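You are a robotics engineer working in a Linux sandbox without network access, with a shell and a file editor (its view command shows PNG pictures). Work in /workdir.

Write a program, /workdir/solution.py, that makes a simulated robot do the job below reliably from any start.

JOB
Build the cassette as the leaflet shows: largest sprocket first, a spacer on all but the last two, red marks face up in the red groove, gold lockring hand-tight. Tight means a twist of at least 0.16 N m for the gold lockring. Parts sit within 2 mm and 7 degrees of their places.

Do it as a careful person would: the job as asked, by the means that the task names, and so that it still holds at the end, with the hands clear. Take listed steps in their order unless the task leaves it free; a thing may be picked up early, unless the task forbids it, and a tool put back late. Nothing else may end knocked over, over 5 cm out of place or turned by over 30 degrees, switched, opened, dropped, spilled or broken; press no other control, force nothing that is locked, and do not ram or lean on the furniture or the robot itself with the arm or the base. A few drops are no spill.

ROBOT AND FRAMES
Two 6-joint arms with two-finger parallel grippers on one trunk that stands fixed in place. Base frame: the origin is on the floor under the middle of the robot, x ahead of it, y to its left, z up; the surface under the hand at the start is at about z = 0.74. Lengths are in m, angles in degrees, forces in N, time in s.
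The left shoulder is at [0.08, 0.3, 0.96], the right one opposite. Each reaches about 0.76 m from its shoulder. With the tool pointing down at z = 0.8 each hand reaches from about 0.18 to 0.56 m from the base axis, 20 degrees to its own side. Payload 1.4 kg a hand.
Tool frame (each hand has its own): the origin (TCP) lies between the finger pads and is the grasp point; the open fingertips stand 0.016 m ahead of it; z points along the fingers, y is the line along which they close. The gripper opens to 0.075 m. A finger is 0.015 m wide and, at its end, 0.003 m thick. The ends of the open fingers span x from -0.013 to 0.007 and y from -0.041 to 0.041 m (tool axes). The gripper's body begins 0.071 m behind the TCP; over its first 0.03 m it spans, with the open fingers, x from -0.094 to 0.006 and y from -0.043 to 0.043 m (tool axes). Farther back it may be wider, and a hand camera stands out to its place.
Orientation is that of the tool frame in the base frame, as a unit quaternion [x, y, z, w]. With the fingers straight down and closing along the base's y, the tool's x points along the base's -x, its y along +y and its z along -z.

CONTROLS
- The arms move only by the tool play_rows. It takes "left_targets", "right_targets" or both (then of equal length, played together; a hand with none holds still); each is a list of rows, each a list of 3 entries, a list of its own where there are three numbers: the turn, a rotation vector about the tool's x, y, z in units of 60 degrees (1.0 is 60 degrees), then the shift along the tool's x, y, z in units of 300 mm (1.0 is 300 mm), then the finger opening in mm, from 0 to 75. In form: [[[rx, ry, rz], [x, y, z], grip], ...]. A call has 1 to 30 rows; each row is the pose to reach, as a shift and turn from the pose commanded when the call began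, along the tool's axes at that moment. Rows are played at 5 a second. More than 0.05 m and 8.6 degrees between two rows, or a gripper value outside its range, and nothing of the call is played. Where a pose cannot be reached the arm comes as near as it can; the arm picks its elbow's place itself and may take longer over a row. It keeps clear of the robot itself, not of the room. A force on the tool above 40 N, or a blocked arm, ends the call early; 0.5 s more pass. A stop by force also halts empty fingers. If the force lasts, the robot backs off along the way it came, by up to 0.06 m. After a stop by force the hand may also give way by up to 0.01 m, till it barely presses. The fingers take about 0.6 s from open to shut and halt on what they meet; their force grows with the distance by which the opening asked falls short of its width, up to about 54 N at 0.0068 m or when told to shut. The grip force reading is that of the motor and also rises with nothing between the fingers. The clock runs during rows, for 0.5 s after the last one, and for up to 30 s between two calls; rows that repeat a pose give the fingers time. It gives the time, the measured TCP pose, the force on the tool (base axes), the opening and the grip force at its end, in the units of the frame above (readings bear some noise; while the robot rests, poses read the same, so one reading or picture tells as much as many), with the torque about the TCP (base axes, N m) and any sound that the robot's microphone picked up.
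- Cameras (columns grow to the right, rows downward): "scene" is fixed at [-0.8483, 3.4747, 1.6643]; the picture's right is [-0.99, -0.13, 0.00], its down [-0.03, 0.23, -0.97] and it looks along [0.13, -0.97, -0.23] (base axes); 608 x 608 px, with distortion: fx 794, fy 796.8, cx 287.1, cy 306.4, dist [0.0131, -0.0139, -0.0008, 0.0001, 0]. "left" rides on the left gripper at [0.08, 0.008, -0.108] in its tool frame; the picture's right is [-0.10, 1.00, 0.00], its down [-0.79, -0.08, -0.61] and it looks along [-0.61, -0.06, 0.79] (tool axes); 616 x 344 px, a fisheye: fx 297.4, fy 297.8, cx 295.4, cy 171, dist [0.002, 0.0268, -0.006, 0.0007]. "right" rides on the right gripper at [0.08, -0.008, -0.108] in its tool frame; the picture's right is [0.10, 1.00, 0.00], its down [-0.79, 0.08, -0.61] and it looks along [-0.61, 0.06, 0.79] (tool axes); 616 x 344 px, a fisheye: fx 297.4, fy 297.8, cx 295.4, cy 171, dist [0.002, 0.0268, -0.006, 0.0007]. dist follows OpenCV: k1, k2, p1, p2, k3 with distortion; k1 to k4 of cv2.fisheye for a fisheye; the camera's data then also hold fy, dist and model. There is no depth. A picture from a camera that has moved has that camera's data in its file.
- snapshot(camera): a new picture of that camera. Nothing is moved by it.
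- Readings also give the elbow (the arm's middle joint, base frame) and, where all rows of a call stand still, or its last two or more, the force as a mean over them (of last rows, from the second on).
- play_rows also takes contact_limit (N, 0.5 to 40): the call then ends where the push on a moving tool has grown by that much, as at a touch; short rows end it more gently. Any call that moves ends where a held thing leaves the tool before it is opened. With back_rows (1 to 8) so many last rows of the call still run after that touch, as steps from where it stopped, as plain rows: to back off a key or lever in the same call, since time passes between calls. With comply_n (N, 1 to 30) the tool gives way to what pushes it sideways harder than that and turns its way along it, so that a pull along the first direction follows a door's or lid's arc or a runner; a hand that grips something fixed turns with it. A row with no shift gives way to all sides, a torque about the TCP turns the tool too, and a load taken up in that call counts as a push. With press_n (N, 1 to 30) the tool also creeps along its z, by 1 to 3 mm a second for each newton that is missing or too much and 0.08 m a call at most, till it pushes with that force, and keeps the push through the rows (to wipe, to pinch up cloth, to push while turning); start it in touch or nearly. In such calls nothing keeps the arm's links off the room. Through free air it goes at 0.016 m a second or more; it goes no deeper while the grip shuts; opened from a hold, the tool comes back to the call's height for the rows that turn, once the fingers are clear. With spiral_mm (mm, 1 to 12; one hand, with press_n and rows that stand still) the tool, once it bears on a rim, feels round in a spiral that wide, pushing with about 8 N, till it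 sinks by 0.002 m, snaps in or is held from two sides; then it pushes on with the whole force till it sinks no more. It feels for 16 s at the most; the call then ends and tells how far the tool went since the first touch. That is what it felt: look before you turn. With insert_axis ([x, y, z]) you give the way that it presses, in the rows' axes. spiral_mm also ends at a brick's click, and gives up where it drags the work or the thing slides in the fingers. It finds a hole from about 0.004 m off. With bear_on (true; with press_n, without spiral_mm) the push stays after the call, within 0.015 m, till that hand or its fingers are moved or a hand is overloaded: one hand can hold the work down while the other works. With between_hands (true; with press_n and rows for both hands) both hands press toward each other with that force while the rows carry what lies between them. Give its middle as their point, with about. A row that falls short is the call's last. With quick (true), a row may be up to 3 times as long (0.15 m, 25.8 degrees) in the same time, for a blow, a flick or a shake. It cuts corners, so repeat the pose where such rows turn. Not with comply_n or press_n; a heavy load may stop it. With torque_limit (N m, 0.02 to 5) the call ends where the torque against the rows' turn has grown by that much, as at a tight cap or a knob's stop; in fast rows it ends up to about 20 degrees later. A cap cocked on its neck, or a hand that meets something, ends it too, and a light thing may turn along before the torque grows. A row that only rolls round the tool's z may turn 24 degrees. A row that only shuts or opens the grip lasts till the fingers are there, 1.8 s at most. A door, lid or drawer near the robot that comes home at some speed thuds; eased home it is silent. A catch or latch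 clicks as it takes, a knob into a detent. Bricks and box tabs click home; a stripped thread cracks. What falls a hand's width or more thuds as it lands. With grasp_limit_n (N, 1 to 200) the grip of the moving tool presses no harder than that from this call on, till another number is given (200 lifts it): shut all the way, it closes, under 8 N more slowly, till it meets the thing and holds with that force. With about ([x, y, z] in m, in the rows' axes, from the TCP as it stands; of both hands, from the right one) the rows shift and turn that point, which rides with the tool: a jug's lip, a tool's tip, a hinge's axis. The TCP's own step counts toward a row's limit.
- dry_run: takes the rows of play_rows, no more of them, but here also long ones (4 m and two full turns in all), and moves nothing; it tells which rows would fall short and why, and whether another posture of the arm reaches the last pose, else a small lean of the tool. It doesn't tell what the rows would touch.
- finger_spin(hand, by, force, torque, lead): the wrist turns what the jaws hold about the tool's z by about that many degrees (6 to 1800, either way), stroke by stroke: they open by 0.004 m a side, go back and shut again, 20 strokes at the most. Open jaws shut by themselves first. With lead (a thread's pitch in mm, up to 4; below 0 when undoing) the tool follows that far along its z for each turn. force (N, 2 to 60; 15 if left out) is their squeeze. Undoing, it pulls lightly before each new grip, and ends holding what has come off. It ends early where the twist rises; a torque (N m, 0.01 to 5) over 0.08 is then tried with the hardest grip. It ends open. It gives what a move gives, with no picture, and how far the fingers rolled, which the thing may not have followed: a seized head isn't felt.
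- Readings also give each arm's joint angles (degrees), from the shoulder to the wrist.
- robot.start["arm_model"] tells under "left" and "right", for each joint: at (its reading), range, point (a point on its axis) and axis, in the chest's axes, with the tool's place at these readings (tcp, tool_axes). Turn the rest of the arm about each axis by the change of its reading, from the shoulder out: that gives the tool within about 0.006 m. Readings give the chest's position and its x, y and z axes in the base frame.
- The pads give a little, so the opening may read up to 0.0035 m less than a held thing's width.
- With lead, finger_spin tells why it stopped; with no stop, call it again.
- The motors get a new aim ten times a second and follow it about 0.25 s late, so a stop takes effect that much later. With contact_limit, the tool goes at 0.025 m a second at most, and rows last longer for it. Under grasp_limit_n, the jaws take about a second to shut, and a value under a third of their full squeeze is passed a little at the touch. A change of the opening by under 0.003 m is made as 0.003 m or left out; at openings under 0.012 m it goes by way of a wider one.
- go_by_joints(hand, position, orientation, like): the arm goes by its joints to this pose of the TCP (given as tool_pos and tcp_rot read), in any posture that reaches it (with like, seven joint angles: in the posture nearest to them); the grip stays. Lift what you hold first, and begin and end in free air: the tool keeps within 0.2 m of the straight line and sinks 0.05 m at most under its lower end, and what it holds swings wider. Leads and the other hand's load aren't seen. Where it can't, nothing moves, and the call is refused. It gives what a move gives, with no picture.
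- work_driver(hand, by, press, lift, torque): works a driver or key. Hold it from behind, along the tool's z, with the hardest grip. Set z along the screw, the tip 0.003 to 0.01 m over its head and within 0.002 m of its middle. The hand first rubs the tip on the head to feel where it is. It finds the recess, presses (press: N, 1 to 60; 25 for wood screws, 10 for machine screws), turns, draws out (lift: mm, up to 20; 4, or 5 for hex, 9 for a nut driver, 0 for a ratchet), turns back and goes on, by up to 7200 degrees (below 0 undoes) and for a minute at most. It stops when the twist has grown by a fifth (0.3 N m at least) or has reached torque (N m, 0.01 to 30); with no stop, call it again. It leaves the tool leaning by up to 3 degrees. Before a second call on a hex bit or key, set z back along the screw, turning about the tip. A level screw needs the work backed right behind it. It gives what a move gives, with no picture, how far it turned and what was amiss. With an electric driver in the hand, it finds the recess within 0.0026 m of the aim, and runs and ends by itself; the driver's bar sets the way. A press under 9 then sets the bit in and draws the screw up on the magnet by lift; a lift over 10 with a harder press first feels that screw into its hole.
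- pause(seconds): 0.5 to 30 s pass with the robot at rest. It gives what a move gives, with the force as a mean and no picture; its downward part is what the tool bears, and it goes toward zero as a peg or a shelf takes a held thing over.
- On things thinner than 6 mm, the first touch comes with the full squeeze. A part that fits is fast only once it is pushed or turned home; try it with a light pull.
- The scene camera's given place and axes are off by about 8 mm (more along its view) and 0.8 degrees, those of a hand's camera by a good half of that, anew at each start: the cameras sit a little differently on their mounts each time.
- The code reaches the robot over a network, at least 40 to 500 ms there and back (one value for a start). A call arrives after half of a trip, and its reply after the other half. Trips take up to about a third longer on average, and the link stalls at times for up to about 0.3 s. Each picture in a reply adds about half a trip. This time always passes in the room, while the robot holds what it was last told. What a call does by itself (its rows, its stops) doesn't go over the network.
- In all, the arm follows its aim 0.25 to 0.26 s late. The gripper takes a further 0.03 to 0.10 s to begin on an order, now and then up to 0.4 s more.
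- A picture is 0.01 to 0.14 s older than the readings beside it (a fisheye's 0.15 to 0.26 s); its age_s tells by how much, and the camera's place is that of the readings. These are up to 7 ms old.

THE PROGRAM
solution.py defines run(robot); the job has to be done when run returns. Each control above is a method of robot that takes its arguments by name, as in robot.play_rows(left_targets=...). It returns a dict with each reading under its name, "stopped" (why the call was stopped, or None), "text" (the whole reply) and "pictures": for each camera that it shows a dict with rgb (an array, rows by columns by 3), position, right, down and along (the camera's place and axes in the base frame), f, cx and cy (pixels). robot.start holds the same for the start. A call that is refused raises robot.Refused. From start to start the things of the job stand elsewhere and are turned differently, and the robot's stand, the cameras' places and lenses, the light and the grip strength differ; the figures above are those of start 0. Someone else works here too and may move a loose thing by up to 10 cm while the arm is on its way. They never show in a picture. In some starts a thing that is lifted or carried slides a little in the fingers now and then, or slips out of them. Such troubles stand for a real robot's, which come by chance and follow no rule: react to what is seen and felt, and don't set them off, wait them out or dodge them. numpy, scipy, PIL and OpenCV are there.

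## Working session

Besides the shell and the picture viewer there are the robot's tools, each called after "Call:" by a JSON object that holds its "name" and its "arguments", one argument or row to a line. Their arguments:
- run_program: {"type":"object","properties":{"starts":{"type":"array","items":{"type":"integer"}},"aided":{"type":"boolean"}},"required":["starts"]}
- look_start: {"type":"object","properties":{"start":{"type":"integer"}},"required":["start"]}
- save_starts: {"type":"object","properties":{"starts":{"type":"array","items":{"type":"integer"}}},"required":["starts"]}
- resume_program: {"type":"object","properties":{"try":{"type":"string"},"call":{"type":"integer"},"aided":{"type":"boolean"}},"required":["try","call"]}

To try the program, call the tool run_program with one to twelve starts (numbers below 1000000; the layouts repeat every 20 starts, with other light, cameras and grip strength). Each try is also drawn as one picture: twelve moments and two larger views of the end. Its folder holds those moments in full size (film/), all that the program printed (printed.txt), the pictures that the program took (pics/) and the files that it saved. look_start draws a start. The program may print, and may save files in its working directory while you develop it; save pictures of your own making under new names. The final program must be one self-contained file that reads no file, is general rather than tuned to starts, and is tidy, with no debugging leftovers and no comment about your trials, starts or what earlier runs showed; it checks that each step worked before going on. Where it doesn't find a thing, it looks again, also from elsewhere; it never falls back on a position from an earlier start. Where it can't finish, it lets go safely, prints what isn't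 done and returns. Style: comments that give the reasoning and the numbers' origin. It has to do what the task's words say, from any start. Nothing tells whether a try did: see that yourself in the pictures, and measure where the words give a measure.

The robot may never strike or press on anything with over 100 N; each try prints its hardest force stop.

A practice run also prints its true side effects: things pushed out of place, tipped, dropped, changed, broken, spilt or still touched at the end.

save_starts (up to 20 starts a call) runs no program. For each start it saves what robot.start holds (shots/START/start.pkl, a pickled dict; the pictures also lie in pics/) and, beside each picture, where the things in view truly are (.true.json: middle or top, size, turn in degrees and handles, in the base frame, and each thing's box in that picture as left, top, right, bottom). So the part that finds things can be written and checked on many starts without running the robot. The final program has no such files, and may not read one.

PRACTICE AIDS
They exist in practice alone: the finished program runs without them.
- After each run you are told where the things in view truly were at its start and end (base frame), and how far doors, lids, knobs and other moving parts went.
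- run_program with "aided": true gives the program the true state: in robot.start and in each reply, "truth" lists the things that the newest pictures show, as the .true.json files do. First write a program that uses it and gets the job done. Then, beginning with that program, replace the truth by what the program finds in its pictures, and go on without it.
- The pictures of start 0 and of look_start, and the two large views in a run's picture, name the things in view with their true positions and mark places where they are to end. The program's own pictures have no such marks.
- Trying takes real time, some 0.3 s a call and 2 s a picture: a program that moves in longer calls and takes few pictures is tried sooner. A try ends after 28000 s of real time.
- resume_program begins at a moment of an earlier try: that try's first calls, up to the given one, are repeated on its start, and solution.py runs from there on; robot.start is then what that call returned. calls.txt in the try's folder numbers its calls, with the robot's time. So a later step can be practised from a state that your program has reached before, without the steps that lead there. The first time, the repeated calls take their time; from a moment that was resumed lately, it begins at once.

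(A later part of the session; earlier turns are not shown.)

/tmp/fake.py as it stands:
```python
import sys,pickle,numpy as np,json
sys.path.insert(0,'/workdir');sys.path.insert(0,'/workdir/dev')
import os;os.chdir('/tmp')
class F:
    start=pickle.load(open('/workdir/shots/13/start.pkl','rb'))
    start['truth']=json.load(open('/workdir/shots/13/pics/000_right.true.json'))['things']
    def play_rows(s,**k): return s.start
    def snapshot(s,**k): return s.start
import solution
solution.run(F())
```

```bash
cd /workdir && cat src/k_hub.py
```

```text
# ---------------------------------------------------------------------------
# Putting a part on the hub
# ---------------------------------------------------------------------------
# A bore goes over the splines only within half a millimetre, finer than these arms
# can be placed. But they are soft, so a commanded path lets the part find its own way.
# Each step: height of the underside above the hub, ahead, aside (mm), tilt, turn (degrees).

# Tilted and 3 mm short, the bore's near edge drops beside the hub; pushed ahead it
# hooks on there and is centred, then the part is laid level and rocked into the grooves.
HOOKING = [(3, -3, 0, 6, 0), (-8, -3, 0, 6, 0), (-10, 3, 0, 5, 0), (-12, 2, 0, 0, 0),
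           (-14, 1, 2, -2, 4), (-14, 1, -2, -2, -4), (-14, -2.5, 0, 0, 0)]
# The lockring's collar goes inside the hub; resting on the rim, it is led round in a circle.
STIRRING = ([(3, 0, 0, 0, 0), (-8, 0, 0, 0, 0)] + [(-8, *(3.5 * level(angle)), 0) for angle in range(0, 361, 45)]
            + [(-8, 0, 0, 0, 0), (-8, -10, 0, 0, 0)])


def over_hub(bench, part, rise, ahead=0, aside=0, tilt=0, turn=0, grip=None):
    """The tool's pose that puts the part's underside so high above the hub; `ahead`
    counts away from the hand, and `tilt` lowers the side that is next to the hand."""
    hub, grip = bench.board.hub, part.grip if grip is None else grip
    forward = level(azimuth((hub @ grip)[:3, 2]))
    left = np.cross(UP, forward)
    return moved(hub @ pose((0, 0, part.thickness)) @ grip,
                 rise * UP + ahead * forward + aside * left, turn * UP - tilt * left, hub[:3, 3])


def in_reach(arm, tool):
    """Near its shoulder an arm can't hold the hand level; there the hand may dip a little more."""
    return leaned(arm, tool, np.cross(UP, level(azimuth(tool[:3, 2]))))


def serves(bench, arm, part, grip):
    """Whether the arm can bring the part onto the hub with this grip."""
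    return all(reach(arm, over_hub(bench, part, *step, grip=grip), 3) is not None for step in ((25,), (-8,), (-8, 0, 0, 6)))


def watch(bench, part, berth):
    """Bring the free hand's camera over the hub; returns the hub's pose as that camera sees it."""
    arm, board = part.arm, bench.board
    eye = bench.other(arm)
    eye.grip = 0
    for _ in range(3):
        steps = [(2, 0, 0, 0), (25, 0, 0, 0), (bench.top, 0, 0, 0), (-8, 3, 0, 6), (-8, 0, 0, -6)]
        postures = np.array([reach(arm, in_reach(arm, over_hub(bench, part, *step)), 2) for step in steps])
        middles, radii = spheres(arm, postures, part.spheres())
        busy = np.vstack(middles), np.tile(radii, len(steps))
        posture = watching_posture(bench.room, eye, board.hub[:3, 3], spheres(arm, postures[0]), busy, berth=berth)
        sight = (eye.true(posture) @ eye.mount)[:3, 3] - board.hub[:3, 3]  #D
        say("watch", posture, round(np.degrees(np.arccos(unit(sight)[2]))), round(norm(sight)))  #D
        bench.room.travel(eye, posture, 18)
        hub = board.see_hub(eye.look())
        if hub is not None:
            return hub
        bench.refind_board(eye)
    raise Trouble("the hub wasn't seen")


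def see_held(bench, part, hub, loose=False):
    """The held part's pose in the hub's frame, or None if the free hand's camera doesn't show it."""
    arm = part.arm
    expected, picture = hub @ inverse(bench.board.hub) @ part.in_hand(), bench.other(arm).look()
    tool, spread = expected @ part.grip, (3, 3, 1.5, 2, 2, 4 if part.teeth else 0.01)

    def search(turn, pixels):
        guess = moved(expected, turn=turn * UP, about=placed(tool, (0, 0, TIP_Z / 2)))
        outline = part.outline[~hidden(picture, placed(guess, part.outline[:, :3]), tool, arm.opening)]
        found, support = find(picture, outline, guess, spread, pixels)
        # The teeth alone also fit with the sprocket turned by a tooth.
        mark = picture.project(placed(found, (-19.3, 0, 0)))[None, None]
        return support - 0.2 * (part.teeth > 0 and picture.sample(mark, picture.redness()).item() < 0.15), found

    results = [search(0, 14)]
    if results[0][0] < 0.65 and loose:
        # It may have slid, or swung about the pads.
        widest = 0 if not part.teeth else 24 if part.rim_hold else 100
        results += [search(turn, 26) for turn in range(-widest, widest + 1, 4)]
    support, found = max(results, key=lambda result: result[0])
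    note(picture, part.outline, found)  #D
    say("held", difference(inverse(hub) @ found, pose((0, 0, part.thickness))), round(support, 2), "kin", difference(found, expected), arm.force)  #D
    # Half of the black spacer is lost against the black hub.
    return inverse(hub) @ found if support > (0.45 if part.teeth else 0.28) else None


def enter(bench, part, hub, path, entered):
    """Get the held part started on the hub. Returns how the hand trails its command in free air."""
    arm, planned = part.arm, part.grip
    bench.go(arm, in_reach(arm, over_hub(bench, part, 25)), 12, 25)
    for turn in (0, 0, -2.5, 2.5, -4, 4):
        arm.slide(arm.led(in_reach(arm, over_hub(bench, part, 7))), speed=5)
        seen, lag = see_held(bench, part, hub, True), arm.lag()
        if seen is None:
            raise Trouble(f"the {part.name} isn't seen in the fingers")
        # What the camera shows corrects both the grip and what is left of the arm's errors.
        bench.carry(part, arm, inverse(bench.board.hub @ seen) @ arm.true(), True)
        if norm(difference(part.grip, planned)[3:]) > 18:
            part.ready = serves(bench, arm, part, part.grip)
            raise Trouble(f"the {part.name} has swung in the fingers")
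        steps = np.multiply(path, (1, 1, 1, 1, part.teeth > 0)) + (0, 0, 0, 0, turn)
        arm.try_slide(*[arm.led(in_reach(arm, over_hub(bench, part, *step)), lag) for step in steps], speed=2.5)
        if not arm.holds():
            raise Trouble(f"the {part.name} has left the fingers")
        seen, height = see_held(bench, part, hub), (inverse(bench.board.hub) @ part.in_hand())[2, 3] - part.thickness
        say("height", round(height, 1))  #D
        # A hand that only rests on the hub sinks by 4 mm at most.
        if height < -7 or seen is not None and entered(seen):
            return lag
        arm.slide(*[in_reach(arm, over_hub(bench, part, rise)) for rise in (5, 20)], speed=5)
    raise Trouble(f"the {part.name} doesn't go onto the hub")


def seated(bench, part, picture, hub):
    """Whether the picture shows the part on top of the stack."""
    seat = hub @ pose((0, 0, bench.top + part.thickness))
    if part.name == "lockring":
        return np.median(picture.sample(picture.project(placed(hub @ pose((0, 0, 8)), 15 * level(np.arange(0, 360, 10))))[None],
                                        picture.goldness())) > 0.35
    if not part.teeth:
        # A spacer is a quarter as light as the steel just outside it; steel in the hub's shade, over half.
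        inner, outer = (np.median(ring_colours(picture, seat, radius)) for radius in (19.3, 22.8))
        say("SEATED", part.name, round(inner / outer, 2), truth(part.name))  #D
        return inner < 0.43 * outer
    points = placed(seat, part.plain[:, :3])
    covered = np.any([hidden(picture, points, arm.true(), arm.opening) for arm in bench.arms.values() if arm is not picture.arm], 0)
    found, support = find(picture, part.plain[~covered], seat, (1, 1, 8, 3, 3, 3), 6)
    note(picture, part.plain, found)  #D
    say("SEATED", part.name, difference(inverse(seat) @ found, np.eye(4)), round(support, 2), truth(part.name))  #D
    return support > 0.5 and difference(found, seat)[2] < 9 and norm(difference(found, seat)[:2]) < 3


def put_on(bench, part, berth):
    """Slide a sprocket or a spacer down the hub, and see that it lies on the stack."""
    arm, hub = part.arm, watch(bench, part, berth)
    lag = enter(bench, part, hub, HOOKING, lambda seen: norm(seen[:2, 3]) < 2 and seen[2, 3] < part.thickness - 2.3)
    # The fingertips reach up to 3 mm below the part, and the soft arm may aim 2 mm too low. Near
    # the shoulder the wrist can't hold the hand level all the way down; the part drops the rest.
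    lowest = bench.top + (-2 if bench.top == -BODY_LENGTH else -1 if part.teeth == SMALLEST else 1)
    rise = next((rise for rise in np.arange(lowest, 0, 2) if reach(arm, arm.led(over_hub(bench, part, rise), lag), 2) is not None), None)
    down = arm.true() if rise is None else over_hub(bench, part, rise)
    if rise is not None:
        arm.try_slide(arm.led(down, lag), speed=3)
    say("down", round((inverse(bench.board.hub) @ part.in_hand())[2, 3] - part.thickness, 1), "aim", round(lowest, 1), rise, arm.force, arm.torque)  #D
    back = -level(azimuth(down[:3, 2]))
    dip = np.cross(back, UP)
    bench.carry(part)
    if part.rim_hold:
        arm.set_grip(2 * part.radius + 10)
        away = [moved(down, 15 * back + 12 * UP), moved(down, 80 * back + (20 - lowest) * UP)]
    else:
        # The lower finger is drawn out from under the sprocket, sloping down so as not to lift it.
        arm.set_grip(7)
        away = [leaned(arm, moved(down, 26 * back, 6 * dip, placed(down, (0, 0, TIP_Z))), dip)]
        away.append(leaned(arm, moved(away[0], 45 * back + 20 * UP, 10 * dip), dip))
    arm.slide(away[0], speed=4)
    arm.slide(away[1], speed=10)
    if not seated(bench, part, bench.other(arm).look(), hub):
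        raise Trouble(f"the {part.name} isn't seen on the stack")


class Wrench:
    """A dipping hand that turns the lockring clockwise, stroke by stroke, swinging round the hub's axis."""

    def __init__(self, bench, part):
        self.bench, self.part, self.arm = bench, part, bench.nearer(part.peg)
        self.wide = 2 * part.radius + 15
        self.start = None               # the tool's pose at the flange of a ring that isn't screwed in yet
        self.axis = self.heading = self.sweep = None
        self.first = None               # the height at which the ring's top was first felt

    def take_stand(self, axis, start):
        self.axis, self.start, self.heading = axis, start, azimuth(start[:3, 2])
        self.sweep = self.heading - hub_headings(self.bench, self.arm)[1]

    def set_on(self, bench, part, berth):
        """Set the held ring into the hub's thread and give it a first stroke."""
        self.arm = arm = part.arm
        lag = enter(bench, part, watch(bench, part, berth), STIRRING, lambda seen: norm(seen[:2, 3]) < 1.7)
        arm.slide(arm.led(over_hub(bench, part, -7), lag), speed=4)
        bench.park(bench.other(arm))
        self.take_stand(bench.board.hub[:3, 3], over_hub(bench, part, -1))
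        bench.carry(part)
        self.stroke(self.start)
        self.swing_back()

    def round_hub(self, tool, first, last):
        return [moved(tool, turn=-angle * UP, about=self.axis) for angle in np.linspace(first, last, 10)]

    def stroke(self, tool):
        """One stroke, bearing down lightly. Tells whether the ring ran freely, and how far the hand turned."""
        arm, before = self.arm, self.arm.true()
        free = arm.try_slide(*self.round_hub(moved(tool, -5 * UP), 0, self.sweep), speed=30, torque_limit=STROKE_TORQUE)
        say("stroke", free, round(difference(before, arm.true())[5]), arm.opening, arm.torque, arm.lag())  #D
        return free, difference(before, arm.true())[5]

    def swing_back(self):
        self.arm.set_grip(self.wide)
        above = moved(self.start, 12 * UP)
        self.arm.slide(*self.round_hub(above, self.heading - azimuth(self.arm.true()[:3, 2]), -3), above, speed=40)

    def feel_top(self):
        """The tool's pose when the half-shut fingertips rest on the ring's top face."""
        arm = self.arm
        arm.set_grip(28)
        arm.slide(arm.led(moved(self.start, -8 * UP)), speed=3)
        touch = moved(self.start, difference(arm.true(), self.start)[2] * UP)
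        say("touch", difference(arm.true(), self.start), arm.force, arm.lag())  #D
        arm.slide(moved(self.start, 12 * UP))
        arm.set_grip(self.wide)
        return touch

    def regrip(self, tool):
        arm = self.arm
        for attempt in range(4):
            arm.slide(arm.led(moved(tool, 8 * UP)))
            arm.lower_to(moved(tool, -0.7 * attempt * UP), 1.8)
            arm.set_grip(0)
            say("regrip", arm.opening, difference(arm.true(), tool))  #D
            if -6 < arm.opening - 2 * LOCKRING_RADIUS < 1:
                return
            self.swing_back()
        raise Trouble("the lockring's flange isn't in the fingers")

    def twist(self):
        """Twist further by small steps; tells whether the ring held the full torque."""
        arm = self.arm
        before = arm.true()  #D
        for _ in range(10):
            arm.slide(moved(arm.true(arm.command), turn=-2.5 * UP, about=self.axis), rest=3)
            say("twist", arm.torque, arm.force, difference(before, arm.true())[5].round(1), arm.opening)  #D
            if arm.torque[2] > TIGHTENING_TORQUE:
                return arm.holds()
        return False

    def tighten(self):
        bench, part = self.bench, self.part
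        if self.start is None or norm(difference(self.start, self.arm.true())) > 40:
            # The hand isn't at the ring, so it has to find it first.
            bench.park(bench.other(self.arm))
            grip = usual_grip(bench, self.arm, part)
            top = see_lockring(bench, self.arm, part, bench.board.hub @ pose((FLANGE + 3) * UP), grip, 25)
            self.take_stand(top[:3, 3], moved(top @ grip, 3 * UP))
        top = self.feel_top()
        self.first = top[2, 3] if self.first is None else self.first
        for _ in range(30):
            # The fingertips have to stay clear of the sprocket under the flange.
            tool = moved(top, (1.3 - FLANGE) * UP)
            self.regrip(tool)
            free, angle = self.stroke(tool)
            top = moved(top, -angle / 360 * THREAD_PITCH * UP)
            self.swing_back()
            if not free:
                top = self.feel_top()
                say("descent", self.first - top[2, 3], DEV["r"].truth.get("gold lockring") if DEV and "truth" in DEV["r"].__dict__ else "")  #D
                self.regrip(moved(top, (1.6 - FLANGE) * UP))
                tight = self.twist()
                self.swing_back()
                # It runs about 5 mm down to the sprocket; a ring that is tight much sooner is only jammed.
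                if tight and self.first - top[2, 3] > 3.5:
                    return self.arm.slide(moved(self.arm.true(), 30 * UP))
        raise Trouble("the lockring doesn't get tight")
```

```bash
cd /workdir && cat src/l_rescue.py src/m_main.py
```

```text
# ---------------------------------------------------------------------------
# When a part has slipped: find it, pick it up, and pass it from hand to hand
# ---------------------------------------------------------------------------

def sighted(bench, picture, part, face, span, tilt, count=90):
    """Score and pose of a part's face that lies about as given, turned by half a tooth at most."""
    random, pitch = bench.room.random, 360 / max(part.teeth, 1)
    guesses = [face @ pose(random.normal(size=3) * (0, 0, 4), random.normal(size=3) * (tilt, tilt, 0))
               @ pose(turn=random.uniform(-0.5, 0.5) * pitch * (part.teeth > 0) * UP) for _ in range(count)]
    score, found = hunt(picture, part.plain, guesses, span, (5, 5, 8, 5, 5, 5 if part.teeth else 0.01))
    if part.teeth:
        # Real teeth don't fit half a tooth farther on; other edges do.
        score -= max(0, matched(picture, part.plain, found @ pose(turn=pitch / 2 * UP), 0)[0])
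    return score, found


def right_way_up(picture, part, face):
    """A part's pose from that of the face which the picture shows."""
    if part.name == "lockring":
        # Its top is evenly lit; on its underside the thread's collar gleams and casts shade.
        shades = np.array([ring_colours(picture, face, radius).mean(1) for radius in (14, 15.5, 17)])
        say("evenness", shades.std() / shades.mean())  #D
        return face if shades.std() < 0.06 * shades.mean() else face @ part.flip
    if not part.teeth:
        return face
    marked = with_mark(picture, part, face)
    part.marked = marked is not None
    return marked if part.marked else by_bore(picture, part, face) @ part.flip


def spot(bench, picture, part):
    """Score and pose of the likeliest place on the board for a lost part."""
    board, eye, corners = bench.board, picture.camera[:3, 3], ((-225, -350), (115, 350))
    if part.teeth:
        guesses = jagged_rings(picture, pitch_radius(part.teeth), bench.floor(), *corners)
        alike = [board.marks[teeth] - MARK_RADIUS * UP for teeth in bench.racked if teeth != part.teeth]
        alike += [board.pegs[-1]] * (part.teeth != SMALLEST)
    else:
        guesses = smooth_rings(picture, part.plain, bench.floor() @ pose(part.thickness / 2 * UP), *corners)
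        alike = board.pegs + [board.lockring]
    # What lies in line with a thing of the same look, or with the stack, is that thing.
    sights, fresh = placed(board.hub, alike + [(0, 0, bench.top)]) - eye, []
    for guess in guesses:
        if (norm(np.cross(sights, unit(guess[:3, 3] - eye)), axis=1).min() > 12 and len(fresh) < 8
                and all(norm(difference(guess, other) * (1, 1, 0, 0.6, 0.6, 0)) > 15 for other in fresh)):
            fresh.append(guess)
    return max((sighted(bench, picture, part, guess, 8, 3) for guess in fresh), key=lambda result: result[0], default=(0, None))


def locate(bench, part, near):
    """The pose of a part that lies or leans on the board, searching outward from a place; None if it isn't there."""
    places = placed(bench.floor(), [(x, y, 0) for x in (-140, 20) for y in (-250, -90, 90, 250)])
    for place in sorted(places, key=lambda place: norm((place - near)[:2])):
        score, face = spot(bench, bench.scan(place, 270), part)
        say("spotted", round(score, 2), None if face is None else face[:3, 2:].T.ravel())  #D
        if score > 0.3:
            picture = bench.scan(face[:3, 3], max(160, 3.6 * part.radius), unit(UP + face[:3, 2]))
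            score, face = sighted(bench, picture, part, face, 16, 3, 200)
            note(picture, part.plain, face)  #D
            say("close", round(score, 2), face[:3, 2:].T.ravel(), lies(part))  #D
            if score > 0.5:
                return right_way_up(picture, part, face)
    return None


def look_at_hub(bench, part):
    """Tells whether a part that was lost at the hub has dropped into its place, and if it lies
    across the top of the hub instead, its pose."""
    picture = bench.scan(bench.board.hub[:3, 3], 165)
    hub = bench.board.see_hub(picture)
    if hub is not None and seated(bench, part, picture, hub):
        return True, None
    score, face = sighted(bench, picture, part, (bench.board.hub if hub is None else hub) @ pose(part.thickness * UP), 35, 4, 200)
    say("on top", round(score, 2), difference(face, bench.board.hub))  #D
    return False, right_way_up(picture, part, face) if score > 0.5 and difference(face, bench.board.hub)[2] > -4 else None


def leeway(bench, arm, where, hold, others, load=None):
    """The least room, in mm, that the arm has on its way into a hold, and -99 if it can't reach."""
    postures = []
    for step in hold.steps[::-1]:
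        postures.append(reach(arm, where @ step, 2.5))
        if postures[-1] is None:
            return -99
    own = spheres(arm, np.array(postures), load, hold.opening)
    return min(bench.room.from_boxes(own, hold.lands).min(), apart(own, others, BERTH).min(), 2 * arm.from_stops(postures))


def between(one, opening, hold):
    """The room that a hand at the pose `one` leaves another hand on its way into a hold of the same part."""
    first, second = hand_spheres(opening), hand_spheres(hold.opening)
    steps = np.array([placed(step, second[:, :3]) for step in hold.steps])
    return apart((steps, second[:, 3]), (placed(one, first[:, :3]), first[:, 3]), BERTH, len(HAND)).min()


def final_holds(bench, arm, part):
    """The holds that serve this arm at the hub, the likest to its usual grip first."""
    usual = usual_grip(bench, arm, part)
    good = [hold for hold in holds(part) if hold.final and (
        not part.teeth or abs(azimuth(hold.grip[:3, 2])) < 65 and serves(bench, arm, part, hold.grip))]
    return sorted(good, key=lambda hold: norm(difference(hold.grip, usual)[3:]))


def approach(bench, arm, part, where, hold):
    """Go to the first step of a hold and see from there how the part truly lies."""
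    arm.grip = hold.opening
    bench.go(arm, where @ hold.steps[0], 12)
    picture = arm.look()
    score, face = sighted(bench, picture, part, where @ hold.face, 35, 3, 150)
    note(picture, part.plain, face)  #D
    say("approach", round(score, 2), difference(face @ hold.face, where))  #D
    if score < 0.3:
        raise Trouble(f"the {part.name} isn't where it was thought to be")
    marked = with_mark(picture, part, face) if part.teeth else None
    if marked is not None:
        part.marked = True
        return marked
    if not part.marked and hold.face[2, 2] > 0:
        return face @ part.flip         # the mark was looked for on the wrong face
    return face @ hold.face


def take(arm, part, where, hold, lying):
    """Go on into the hold and shut the fingers."""
    *way, tool = [where @ step for step in hold.steps[1:]]
    back = unit(way[-1][:3, 3] - tool[:3, 3])
    arm.slide(*map(arm.led, way), speed=12)
    if lying and hold.lands:
        # A thin part is only caught if the fingertips bear on the board.
        arm.lower_to(moved(tool, 7 * back), 1.8, back)
        arm.slide(arm.led(moved(tool, -4 * back)), speed=3)
    else:
        arm.lower_to(tool, 2, back)
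    arm.set_grip(part.firm)
    say("taken", arm.opening, round(hold.width, 1), arm.squeeze, difference(arm.true(), tool))  #D
    if not arm.holds() or arm.opening > hold.width + 5:
        raise Trouble(f"the {part.name} isn't in the fingers")


def note_hold(bench, arm, part, hold):
    """Note how the arm holds the part after `take`."""
    grip = hold.grip
    if hold.lands and not part.rim_hold:
        # The outer finger may have passed over the rim, into a window.
        grip = moved(grip, unit(grip[:3, 1] * (grip[:3, 1] @ grip[:3, 3])) * (arm.opening - hold.width) / 2)
    if hold.final and not part.teeth:
        # A round part has no direction of its own.
        grip = pose(turn=(azimuth(usual_grip(bench, arm, part)[:3, 2]) - azimuth(grip[:3, 2])) * UP) @ grip
    bench.carry(part, arm, grip, hold.final and part.marked and serves(bench, arm, part, grip))


def pick_up(bench, part, where):
    """Take up a part that lies at `where`, with the arm and the hold that have most room and
    leave the shortest way to a grip for the hub."""
    finals = {arm: final_holds(bench, arm, part) for arm in bench.arms.values()}
    options = []
    for arm in bench.arms.values():
        other = bench.other(arm)
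        bench.park(other)
        others = spheres(other, other.joints)
        for hold in holds(part):
            tool = where @ hold.grip
            if (where @ hold.face)[2, 2] < 0 or tool[2, 2] > 0.1 or tool[:3, 2] @ unit(tool[:3, 3] - arm.points[0]) < 0:
                continue
            room = leeway(bench, arm, where, hold, others)
            if room < 1 or reach(arm, moved(tool, 30 * UP), 2) is None:
                continue
            if any(np.allclose(hold.grip, final.grip) for final in finals[arm]):
                prospect = 20
            else:
                prospect = max((min(between(hold.grip, hold.opening, final), 10) - 3 * rank
                                for rank, final in enumerate(finals[other][:4])), default=0)
            # Chance keeps a hold that has failed from being chosen again and again.
            slant = hold.lands * (1 + (where @ hold.face)[:3, 2] @ tool[:3, 2]) * (not part.rim_hold)
            options.append((min(room, 15) + prospect - 60 * slant + bench.room.random.normal() * 2, room, arm, hold))
    if not options:
        raise Trouble(f"the {part.name} lies where no hand can take it")
    _, room, arm, hold = max(options, key=lambda option: option[0])
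    say("pick_up", len(options), round(_), round(room), arm.side, hold.lands, hold.final, hold.face[2, 2], part.marked, (where @ hold.grip)[:3, 2], hold.grip[:3, 3])  #D
    found = approach(bench, arm, part, where, hold)
    if norm(difference(found, where)[3:]) > 25:
        raise Trouble(f"the {part.name} lies otherwise than it seemed")
    take(arm, part, found, hold, True)
    held = arm.true()
    arm.slide(moved(held, 35 * UP), speed=3)
    if not arm.holds() or difference(arm.true(), held)[2] < 15:
        raise Trouble(f"the {part.name} doesn't come up with the fingers")
    note_hold(bench, arm, part, hold)


def meeting(bench, part, choice):
    """A posture for the arm that holds the part, and the hold, of those given, that the other hand can take there.
    The meeting is in front of the hub and low over the board, so that a part that slips stays on it."""
    holder, taker, random = part.arm, bench.other(part.arm), bench.room.random
    best, found = (-np.inf, None, None), 0
    for _ in range(6000 if choice else 0):
        hold = choice[random.integers(len(choice))]
        where = bench.board.hub @ pose(random.uniform((-160, -130, -60), (-50, 130, 50)), Rotation.random(random_state=random).as_rotvec(degrees=True))
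        tools = where @ part.grip, where @ hold.grip
        if any(tool[2, 2] > 0.1 or tool[:3, 2] @ unit(tool[:3, 3] - arm.points[0]) < 0.35 for arm, tool in zip((holder, taker), tools)):
            continue
        posture = reach(holder, tools[0], 5)
        if posture is None:
            continue
        own = spheres(holder, posture, opening=holder.opening + RELEASE)
        room = leeway(bench, taker, where, hold, own)
        if room < 2 or reach(holder, tools[0] @ pose(-45 * UP), 2) is None:
            continue
        room = min(room, bench.room.gaps(holder, posture)[0] - 10, 2 * holder.from_stops(posture))
        # The part's weight should not twist it between either pair of pads.
        twist = sum(abs(np.cross(where[:3, 3] - tool[:3, 3], UP) @ tool[:3, 1]) for tool in tools)
        if room >= 2:
            best, found = max(best, (min(room, 16) - twist / 8 - where[2, 3] / 30, posture, hold), key=lambda entry: entry[0]), found + 1
        if found == 12:
            break
    say("meeting", len(choice), found, _ if choice else 0, best[0])  #D
    return best[1:]


def hand_over(bench, part):
    """Let the other hand take the part: in a hold for the hub if the holder leaves room for one, else in one that
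    makes that room. If its look shows that the plan was wrong, the part stays where it is, better known."""
    holder, taker = part.arm, bench.other(part.arm)
    bench.park(taker)

    def room_for(hold):
        # Till the mark has been seen, the look has to show the face that should bear it.
        return between(part.grip, holder.opening + RELEASE, hold) if part.marked or hold.face[2, 2] > 0 else -99

    finals = [hold for hold in final_holds(bench, taker, part) if room_for(hold) > 2]
    posture, hold = meeting(bench, part, finals[:1])
    if hold is None:
        posture, hold = meeting(bench, part, finals[1:6])
    if hold is None:
        aims = final_holds(bench, holder, part)[:4]
        others = [hold for hold in holds(part) if (part.rim_hold or not hold.lands) and room_for(hold) > 2]
        others.sort(key=lambda hold: -min(room_for(hold), max(between(hold.grip, hold.opening, aim) for aim in aims)))
        posture, hold = meeting(bench, part, others[:10])
    if hold is None:
        raise Trouble(f"the hands find no way to pass the {part.name}")
    bench.room.travel(holder, posture, 15, 30)
    expected = part.in_hand()
    say("hand_over", holder.side, hold.final, hold.lands, hold.face[2, 2], round(azimuth(hold.grip[:3, 2])), expected[:3, 2:].T.ravel(), holder.true()[:3, 2], (expected @ hold.grip)[:3, 2])  #D
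    where = approach(bench, taker, part, expected, hold)
    bench.carry(part, holder, inverse(where) @ holder.true(), False)
    if norm(difference(where, expected)[3:]) > 25 or leeway(bench, taker, where, hold, spheres(holder, holder.joints)) < -3:
        return
    take(taker, part, where, hold, False)
    holder.set_grip(min(holder.opening + RELEASE, OPEN))
    note_hold(bench, taker, part, hold)
    holder.slide(holder.true() @ pose(-45 * UP), speed=6)
    if not taker.holds():
        raise Trouble(f"the {part.name} fell between the hands")
    bench.park(holder)


def set_down(bench, part):
    """Lay the held part on a free spot of the board and let go."""
    arm, other, floor, random = part.arm, bench.other(part.arm), bench.floor(), bench.room.random
    bench.park(other)
    rim = placed(inverse(part.grip), np.vstack([part.radius * level(np.arange(0, 360, 20)), [-part.thickness * UP]]))
    options = []
    for _ in range(500):
        tool = hand_pose(placed(floor, random.uniform((-150, -250, 0), (40, 250, 0))), *random.uniform((-90, 35, -110), (90, 90, 110)))
        tool = moved(tool, (floor[2, 3] + 2 - placed(tool, np.vstack([rim, PAD_CORNER]))[:, 2].min()) * UP)
        hold = Hold([pose(45 * UP), np.eye(4)], None, arm.opening + RELEASE, None, False, True)
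        hold.steps = [step @ tool for step in hold.steps]
        room = leeway(bench, arm, np.eye(4), hold, spheres(other, other.joints), part.spheres())
        # The flatter it is laid, the less it topples.
        options.append((min(room, 8) + 6 * abs((tool @ inverse(part.grip))[2, 2]), tool))
    tool = max(options, key=lambda option: option[0])[1]
    bench.go(arm, moved(tool, 45 * UP), 12)
    arm.try_slide(arm.led(tool), speed=4)
    bench.carry(part)
    arm.set_grip(min(arm.opening + RELEASE, OPEN))
    arm.slide(arm.true() @ pose(-45 * UP), speed=6)
    bench.park(arm)


# ---------------------------------------------------------------------------
# The job
# ---------------------------------------------------------------------------

# With the hub no farther off than this, an upright hand reaches all racks.
WORKING_X = 502
ATTEMPTS = 8


def withdraw(bench):
    """After a mishap, bring both hands into free air. A part that is still in the fingers stays there."""
    part = bench.carried
    if part is not None and not part.arm.holds():
        bench.carry(part)
    holder = None if part is None else part.arm
    for arm in sorted(bench.arms.values(), key=lambda arm: arm is holder):
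        with suppress(Trouble):
            if arm is holder:
                place = placed(inverse(bench.board.hub), part.in_hand()[:3, 3])
                if norm(place[:2]) < 25 and place[2] < 25:
                    arm.slide(in_reach(arm, moved(arm.true(), (12 - place[2]) * UP)), in_reach(arm, over_hub(bench, part, 25)), speed=4)
                continue
            if arm.holds():
                arm.set_grip(min(arm.opening + RELEASE, OPEN))
            if bench.room.gaps(arm, arm.joints)[:2].min() < 15:
                arm.try_slide(leaned(arm, arm.true() @ pose(-45 * UP), np.cross(UP, arm.true()[:3, 2])), speed=6)
        with suppress(Trouble):
            bench.park(arm)


def persist(bench, step, attempts=3):
    """Do a step that carries nothing. After a mishap, withdraw, look for the board anew, and try again."""
    for attempt in range(attempts):
        try:
            if attempt:
                bench.refind_board(*bench.arms.values())
            return step()
        except Trouble as trouble:
            say("TROUBLE", trouble)  #D
            withdraw(bench)
            if attempt == attempts - 1:
                raise
            print(f"Trying again: {trouble}.")


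def find_again(bench, part):
    """Look for a part that isn't in a hand after a mishap, and pick it up if it lies about.
    Tells whether it has dropped into its place on the hub."""
    hub, where = bench.board.hub, None
    if part.lost_at is None:
        # It was never lifted, so the whole board may have been moved.
        bench.refind_board(*bench.arms.values())
        near = placed(bench.board.hub, bench.board.marks.get(part.teeth, part.peg))
    else:
        near = part.lost_at
        if norm((near - hub[:3, 3])[:2]) < 60:
            in_place, where = look_at_hub(bench, part)
            if in_place:
                return True
    where = locate(bench, part, near) if where is None else where
    if where is not None:
        bench.racked.discard(part.teeth)
        bench.furnish()
        part.lost_at = where[:3, 3]
        pick_up(bench, part, where)
    return False


def add(bench, part, pick, mount):
    """Get a part onto the hub: `pick` takes it from its place and `mount` puts it on."""
    mishaps = 0                     # since it was last picked up
    for attempt in range(ATTEMPTS):
        try:
            if mishaps >= 3 and part.arm is not None:
                set_down(bench, part)
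            if part.arm is None:
                mishaps = 0
                if attempt and find_again(bench, part):
                    break
            if part.arm is None:
                pick(bench, part)
                bench.racked.discard(part.teeth)
                bench.furnish()
            for _ in range(4):
                if not part.ready:
                    hand_over(bench, part)
            if not part.ready:
                raise Trouble(f"no grip on the {part.name} serves at the hub")
            # If the robot has halted the hands as too near each other, the watching one has to stand farther off.
            mount(bench, part, BERTH + 10 * mishaps)
            break
        except Trouble as trouble:
            say("TROUBLE", trouble, lies(part))  #D
            print(f"Trying again: {trouble}.")
            mishaps += 1
            withdraw(bench)
            state(bench, part)  #D
    else:
        raise Trouble(f"the {part.name} couldn't be put on")
    bench.top += part.thickness
    bench.furnish()


def add_spacer(bench, teeth):
    """Add the spacer for a sprocket: from its side of the board while there is one, the farthest first."""
    part, side = spacer(), bench.board.marks[teeth][1]
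    bench.spacers.sort(key=lambda peg: (peg[1] * side > 0, peg[0]))
    part.peg = bench.spacers.pop()
    add(bench, part, pick_spacer, put_on)


def add_smallest(bench):
    part = sprocket(SMALLEST)
    part.peg = bench.board.pegs[-1]
    add(bench, part, pick_smallest, put_on)


def add_lockring(bench):
    part = lockring()
    part.peg = bench.board.lockring
    wrench = Wrench(bench, part)
    add(bench, part, pick_lockring, wrench.set_on)
    persist(bench, wrench.tighten)


def prepare(bench):
    """Find the work, draw the board within reach, and turn the smallest sprocket."""
    def draw_near():
        for _ in range(3):
            if bench.board.hub[0, 3] > WORKING_X + 12:
                bench.shift_board(WORKING_X - bench.board.hub[0, 3])

    bench.survey()
    persist(bench, draw_near)
    # If it doesn't turn on its peg, it can still be turned by passing it from hand to hand.
    with suppress(Trouble):
        persist(bench, lambda: turn_smallest(bench), 2)


def tidy_up(bench):
    """Lay down what is still held, and push the board back to where it stood."""
    if bench.carried is not None:
        set_down(bench, bench.carried)
    for _ in range(3):
        if abs(bench.pulled) > 25:
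            bench.shift_board(bench.pulled - 8)


def run(robot):
    bench = Bench(robot)
    steps = [("preparing", partial(prepare, bench))]
    for teeth in RACKED:
        steps.append((f"the {teeth}-tooth sprocket", partial(add, bench, sprocket(teeth), pick_racked, put_on)))
        if teeth != RACKED[-1]:
            steps.append(("its spacer", partial(add_spacer, bench, teeth)))
    steps += [("the smallest sprocket", partial(add_smallest, bench)), ("the lockring", partial(add_lockring, bench))]
    for number, (_, step) in enumerate(steps):
        try:
            step()
            state(bench, None, f"done{number}")  #D
        except Trouble as trouble:
            print(f"Stopped: {trouble}. Not done: {', '.join(name for name, _ in steps[number:])}.")
            break
    else:
        print("The cassette is built and its lockring is tight.")
    try:
        persist(bench, partial(tidy_up, bench))
    except Trouble as trouble:
        print(f"Not tidied up: {trouble}.")
    withdraw(bench)
```

```bash
cd /workdir && cat src/build.sh && cat dev/fake2.py && cat dev/fake5.py && cat dev/hook.py && cat dev/rec.py
```

```text
#!/bin/bash
cd /workdir/src; cat [a-z]_*.py > /workdir/dev/sol.py
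"""Fake robot with stubbed vision for offline checks: fake2.py LAYOUT"""
import sys,os;sys.path[:0]=['/workdir','/workdir/dev']
from fake import *;import sol,solution
from dbg import LAY,RACK
L=sys.argv[1] if len(sys.argv)>1 else 'C';H=np.r_[LAY[L],0.];B=[]
def init(s,A,P):
    s.hub=pose(H+(0,0,919));s.marks={t:np.array([x,y,z+20.7-919]) for t,(x,y,z) in RACK.items()};s.racks=list(s.marks.values());s.lockring=np.array([-145,-42,768-919.]);s.triangle=np.array([-40,0,-151.])
    s.pegs=[np.array([x,y,-153.5]) for x,y in[(x,y) for x in(-155,-80,-5) for y in(122,-122)]+[(-145,42)]];B.append(s)
sol.Board.__init__=init;sol.Board.refind=lambda s,p:True;sol.Board.see_hub=lambda s,p:s.hub
sol.matched=lambda p,o,g,s:(1-abs(g[2,3]-767)/100,g);sol.find_mount=lambda *a:1;sol.find=lambda p,o,g,*a,**k:(g,1.);sol.fit=lambda v,g,*a,**k:(g,1.)
M12=[18.4];ts=sol.Job.turn_smallest
def ts2(s):ts(s)
sg=sol.Arm.try_slide
def sg2(a,*g,**k):
    if len(g)==12:M12[0]=-18.4
    return sg(a,*g,**k)
sol.Arm.try_slide=sg2
sol.Job.turn_smallest=ts2
sol.Picture.red_spots=lambda p:[(p.project(placed(B[0].hub,m)),np.zeros(3)) for m in list(B[0].marks.values())+[B[0].pegs[-1]+(M12[0],0,1.5)]]
F=Fake(13);rep=F.rep;W=dict(left=1.4,right=1.4)
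def rep2():
    r=rep()
    for h in F.g:
        g=F.g[h];T=F.cmd[h]
        if g>1:W[h]=None
        elif W[h] is None:W[h]=(1.4 if T[2,3]>790 else 13) if abs(T[1,3]-H[1])>160 else 36
        r[h+'_opening']=((g+3 if 25<g<52 else g) if g>1 else W[h])/1000
    return r
F.rep=rep2
os.chdir('/tmp');solution.run(F)
"""offline geometry test of pick_up / hand_over: fake5.py LAYOUT seed count [teeth list]"""
import sys,os,time;sys.path[:0]=['/workdir','/workdir/dev']
from fake import *;import sol
from dbg import LAY,RACK
np.set_printoptions(suppress=True,linewidth=220,precision=2)
L=sys.argv[1];H=np.r_[LAY[L],0.];H[0]=502;rng=np.random.default_rng(int(sys.argv[2]));V=os.environ.get('V')
def init(s,A=None,P=None):
    s.hub=pose(H+(0,0,919));s.marks={t:np.array([x,y,z+20.7-919]) for t,(x,y,z) in RACK.items()};s.lockring=np.array([-145,-42,768-919.]);s.triangle=np.array([-40,0,-151.])
    s.pegs=[np.array([x,y,-153.5]) for x,y in[(x,y) for x in(-155,-80,-5) for y in(122,-122)]+[(-145,42)]]
sol.Board.__init__=init;sol.Board.see_hub=lambda s,p:s.hub
sol.sighted=lambda b,p,part,f,*a:(1.,f);sol.with_mark=lambda p,part,f:None
ap=sol.approach
def ap2(b,a,part,w,h):
    a.grip=h.opening;b.go(a,w@h.steps[0],12);Wd[a.side]=h.width
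    if h.face[2,2]>0:part.marked=True
    return w
sol.approach=ap2
if V:sol.say=print
Wd=dict(left=0,right=0)
for it in range(int(sys.argv[3])):
    F=Fake(13);rep=F.rep
    def rep2(F=F,rep=rep):
        r=rep()
        for h in F.g:r[h+'_opening']=max(F.g[h],Wd[h])/1000;r[h+'_finger_force']=30*(Wd[h]>F.g[h])
        return r
    F.rep=rep2;Wd.update(left=0,right=0)
    b=sol.Bench(F);b.board=sol.Board();b.leaflet=b.board.hub@pose(LEAFLET_FOOT,(0,29,0))
    t=int(rng.choice(eval(sys.argv[4]) if len(sys.argv)>4 else RACKED+(12,)));part=sprocket(t) if t>1 else (spacer,lockring)[t]()
    b.racked={n for n in RACKED if n<t};b.top=-35+4.8*len([n for n in RACKED if n>t]);b.furnish()
    for a in b.arms.values():a.slide(moved(a.true(),(-40,0,90)),speed=30);b.park(a)
    for _ in range(1000):
        tilt=rng.choice([0,0,0,8,15,25,45]) if t>12 else 0;down=rng.random()<.5 and t!=0
        w=b.floor()@pose(np.r_[rng.uniform((-170,-290),(70,290)),1.8+part.radius*np.sin(np.radians(tilt))],tilt*level(rng.uniform(0,360)))@pose(turn=rng.uniform(0,360)*UP)
        if t==1:w=moved(w,3*UP if down else 10*UP)
        if t==12:w=moved(w,3*UP)
        pts=placed(w,np.vstack([r*level(np.arange(0,360,10)) for r in np.arange(0,part.radius+4,4)]));bx=b.room.boxes.pop('board');g=b.room.from_boxes((pts,np.zeros(len(pts))));b.room.boxes['board']=bx
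        if g>.01:break
    if down:w=w@part.flip;part.marked=not part.teeth
    t0=time.time();log=[]
    try:
        pick_up(b,part,w);log.append(f'{part.arm.side[0]} {time.time()-t0:.0f}s')
        for _ in range(4):
            if not part.ready:hand_over(b,part);log.append(f'{part.arm.side[0]} {time.time()-t0:.0f}s')
        if part.ready:
            watch(b,part,28);b.go(part.arm,over_hub(b,part,25),12);log.append(f'ok {azimuth(part.grip[:3,2]):.0f} {norm(difference(part.grip,usual_grip(b,part.arm,part))[3:]):.0f}')
        if it%4==0:set_down(b,part);log.append('down')
    except Trouble as e:
        log.append('TROUBLE '+str(e))
        if 'no hand' in str(e):
            print('  normal',w[:3,2]*np.sign(w[2,2]));R=[]
            for a in b.arms.values():
                for h in holds(part):
                    if (w@h.face)[2,2]<0:continue
                    Q=[reach(a,w@st,2.5) for st in h.steps]
                    if Q[-1] is None:continue
                    o=[]
                    for q in Q:
                        if q is None:o.append('X');continue
                        own=spheres(a,q,None,h.opening);BX=b.room.boxes;G={}
                        for k in BX:b.room.boxes={k:BX[k]};G[k]=b.room.from_boxes(own,h.lands)
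                        b.room.boxes=BX;k=min(G,key=G.get);o.append((k,round(G[k])))
                    R.append((o[-1][1],a.side[0],h.lands,o))
            for x in sorted(R,key=lambda x:-x[0])[:3]:print('  ',len(R),x)
    print(t,'tilt',tilt,'down' if down else 'up',placed(inverse(b.board.hub),w[:3,3])[:2].round(),log,flush=True)
import sys;sys.path.insert(0,'/workdir/dev')
import rec,sol
from sol import *
def hook(r):
    sol.DEV['r']=r;plain=sol.Arm.look
    def look(a):
        p=plain(a);p.n=r.n;r.note('look',h=a.side,tag=sys._getframe(1).f_code.co_name,q=a.joints.copy(),cmd=a.command.copy(),opening=a.opening,camera=p.camera.copy(),tool=p.tool.copy(),focal=p.focal);return p
    sol.Arm.look=look
    sol.DEV['freeze']=lambda obj,tag:rec.freeze(r,obj,tag)
"""Dev harness: records every call (pictures are in the try's pics folder)."""
import sys,pickle,os,threading,time,traceback,glob,json
import numpy as np,cv2
cv2.setNumThreads(0)
np.set_printoptions(suppress=True,linewidth=220,precision=2)
def watchdog(sec,rec=None):
    def bark():
        print('WATCHDOG',flush=True)
        if rec:rec.save()
        os._exit(3)
    t=threading.Timer(sec,bark);t.daemon=True;t.start();return t
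def strip(r):
    r=dict(r);r['pictures']={c:{k:v for k,v in p.items() if k!='rgb'} for c,p in r.get('pictures',{}).items()};return r
class Rec:
    def __init__(s,robot,base=0):
        s.robot=robot;s.start=robot.start;s.Refused=robot.Refused;s.log=[('start',{},strip(robot.start))];s.base=base;s.truth={};s.notes=[];s.out=open('log.txt','w');s.t0=time.time()
    def __getattr__(s,name):
        if name.startswith('__'):raise AttributeError(name)
        f=getattr(s.robot,name)
        def g(**kw):
            r=f(**kw);s.log.append((name,kw,strip(r)));s.last=r
            if 'truth' in r and name=='snapshot':s.truth={t['name']+('' if t['name']!='cassette spacer' else str(i)):t for i,t in enumerate(r['truth'])}
            for k in r:
                if not any(w in k for w in('joint','elbow','tool_pos','tcp_rot','opening','force','torque','chest','time','text','taken','truth','pictures','stopped','arm_model')):s.say('NEWKEY',k,str(r[k])[:150])
            if r.get('stopped'):s.say('STOPPED',r['stopped'],r['text'].split(chr(10))[0][:200])
            return r
        return g
    @property
    def n(s):return s.base+len(s.log)-1
    def say(s,*a):print(f'[{s.n}]',*a,file=s.out,flush=True)
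    def note(s,kind,**kw):s.notes.append(dict(kind=kind,n=s.n,**kw))
    def save(s):pickle.dump(dict(log=s.log,notes=s.notes,base=s.base),open('log.pkl','wb'))
def main(robot,fn,limit=900,base=0):
    rec=Rec(robot,base);w=watchdog(limit,rec)
    try:fn(rec)
    except Exception:
        rec.say(traceback.format_exc());print(traceback.format_exc()[-200:])
    finally:
        w.cancel();rec.save();print('calls',rec.n,'real',round(time.time()-rec.t0),'cpu',round(time.process_time()))
def load(run):
    d=glob.glob(f'/workdir/runs/{run}*')[0];D=pickle.load(open(d+'/log.pkl','rb'));D['dir']=d;return D
def reply(D,n):
    i=n-D['base'];r=dict(D['log'][i][2]);r['pictures']={c:dict(p) for c,p in r['pictures'].items()}
    if 'files' not in D:
        fs=sorted(glob.glob(D['dir']+'/pics/*.png'),key=lambda f:int(os.path.basename(f).split('_')[0]));sn=[k for k,e in enumerate(D['log']) if e[0]=='snapshot']
        D['files']=dict(zip(sn,fs[len(fs)-len(sn):]))
    for c,p in r['pictures'].items():
        p['rgb']=cv2.imread(D['files'][i] if i else f"{D['dir']}/pics/000_{c}.png")[...,::-1].copy()
    return r
def freeze(r,obj,tag):
    """pickle obj (without the robot / picture pixels) into the notes"""
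    import io
    class Pk(pickle.Pickler):
        def persistent_id(s,o):
            if o is r:return 'robot'
            if isinstance(o,np.ndarray) and o.size>100000:return 'big'
    b=io.BytesIO();Pk(b).dump(obj);r.note('state',tag=tag,data=b.getvalue());r.say('STATE',tag)
def thaw(r,run,tag):
    import io
    D=load(run);n=[n for n in D['notes'] if n['kind']=='state' and n['tag']==tag][-1]
    class Up(pickle.Unpickler):
        def persistent_load(s,p):return r if p=='robot' else None
    if hasattr(r,'base'):r.base=n['n']
    return Up(io.BytesIO(n['data'])).load()
```

```bash
cd /workdir && cat dev/fake.py && cat dev/sol_drops.py && cat dev/lg.sh && ls && ls runs 2>/dev/null | tail -5
```

```text
"""Kinematic stand-in robot for offline checks of loops and row limits."""
import sys,pickle,json,os,numpy as np
sys.path[:0]=['/workdir','/workdir/dev']
from sol import *
class Fake:
    class Refused(Exception):pass
    def __init__(s,n=13):
        s.start=pickle.load(open(f'/workdir/shots/{n}/start.pkl','rb'));s.A={h:Arm(s,h) for h in('left','right')};s.cmd={h:a.tool(a.joints) for h,a in s.A.items()};s.g=dict(left=75,right=75)
    def rep(s):
        s.start['text']=''
        r=dict(s.start);r['pictures']={}
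        for h,a in s.A.items():
            q=np.zeros(7);q[a.real]=a.joints;r[h+'_joint angles']=q.round(1).tolist();r[h+'_tool_pos']=(a.tool(a.joints)[:3,3]/1000).round(4).tolist();r[h+'_opening']=s.g[h]/1000
        return r
    def put(s,h,T):
        q=s.A[h].solve(T,margin=-3);assert q is not None,'unreachable';s.A[h].joints=q;s.cmd[h]=T
    def play_rows(s,**k):
        for h in s.A:
            rows=k.get(h+'_targets');T0=s.cmd[h]
            if rows:
                assert len(rows)<=30
                for r,t,g in rows:
                    T=T0@pose(np.array(t)*300,np.array(r)*60);d=difference(T,s.cmd[h]);assert norm(d[:3])<=50 and norm(d[3:])<=8.6,d;s.put(h,T);s.g[h]=g
        return s.rep()
    def go_by_joints(s,hand,position,orientation,like=None):
        T=pose(np.array(position)*1000,Rotation.from_quat(orientation).as_rotvec(degrees=True));s.put(hand,T);return s.rep()
    def dry_run(s,**k):return dict(text='ok',pictures={},stopped=None)
    def pause(s,**k):return s.rep()
    def snapshot(s,camera):
        a=s.A[camera];p=dict(s.start['pictures'][camera]);C=a.tool(a.joints)@a.given_mount;p.update(position=C[:3,3]/1000,right=C[:3,0],down=C[:3,1],along=C[:3,2]);return dict(pictures={camera:p},stopped=None,text='')
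if __name__=='__main__':
    os.chdir('/tmp');import solution;solution.run(Fake(int(sys.argv[1]) if len(sys.argv)>1 else 13))
import sys;sys.path.insert(0,'/workdir/dev')
from hook import *
import traceback
def drop(r,J,a,part,rng,tag):
    J.room.load[a.side]=part.spheres();J.furnish();o=J.other(a);o.grip=0;J.park(o)
    goal=reach(a,J.over_hub(part,25),2);path=[a.joints]+(J.room.route(a,goal,(12,18,0)) or J.room.route(a,goal,(12,18,-40)))
    W=np.vstack([np.linspace(p,q,int(norm(q-p)/2)+2)[1:] for p,q in zip(path,path[1:])]);k=int(rng.uniform(0,.9)*len(W))
    if k:a.follow(list(W[:k+1:4]),25,rest=1)
    a.set_grip(min(a.opening+8,75));say('DROP',tag,k,len(W),a.true()[:3,3]);J.room.load[a.side]=None
    a.grip=0 if a.grip<20 else a.grip;J.park(a);a.grip=0
    for b in(a,o):
        for y in(225,110):J.scan(b,(-60,y*b.outward))
        J.park(b)
    r.note('drop',tag=tag,truth=dict(r.truth));rec.freeze(r,J,f'd{tag}')
def job(r):
    hook(r);J=Job(r);J.calibrate();rec.freeze(r,J,'survey');rng=np.random.default_rng(int(abs(J.arms['left'].offset[1])*1e4))
    J.fetch_board();J.turn_smallest()
    D=set(rng.choice([32,24,18,14],2,False))|set(rng.choice([28,21,16],2,False));S=set(rng.choice([32,28,24,21,18,16],3,False))
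    def do(tag,pick,dropped):
        try:
            a,part=pick()
            if dropped:drop(r,J,a,part,rng,tag)
            else:J.put_on(a,part)
        except Trouble as t:
            say('TROUBLE',tag,t);print('TROUBLE',r.n,tag,str(t)[:70]);rec.freeze(r,J,f't{tag}')
            if any(a.grip<40 and a.opening>.7 and a.squeeze>20 for a in J.arms.values()):raise
            J.room.load=dict(left=None,right=None)
            for a in J.arms.values():J.park(a)
    for n in RACKED:
        a=J.nearer(J.board.marks[n]);do(n,lambda:J.pick_racked(n),n in D)
        if n!=14:do(f's{n}',lambda:(a,J.pick_spacer(a)),n in S)
    do(12,J.pick_smallest,True);do('ring',J.pick_lockring,True)
def run(robot):rec.main(robot,job,4000)
#!/bin/bash
# lg.sh RUN [from call] [to call] [grep]
grep '^\[[0-9]' /workdir/runs/$1/log.txt | awk -F'[][]' -v a=${2:-0} -v b=${3:-99999} '$2>=a && $2<=b' | grep -E "${4:-.}" | sed 's/array//g;s/  */ /g;s/\[ /[/g;s/\(\.[0-9][0-9]\)[0-9]*/\1/g' | cut -c1-${W:-170}
dev
pics
runs
shots
solution.py
src
start0
view
027_start64
027_start65
027_start66
028_start63
029_start63
```

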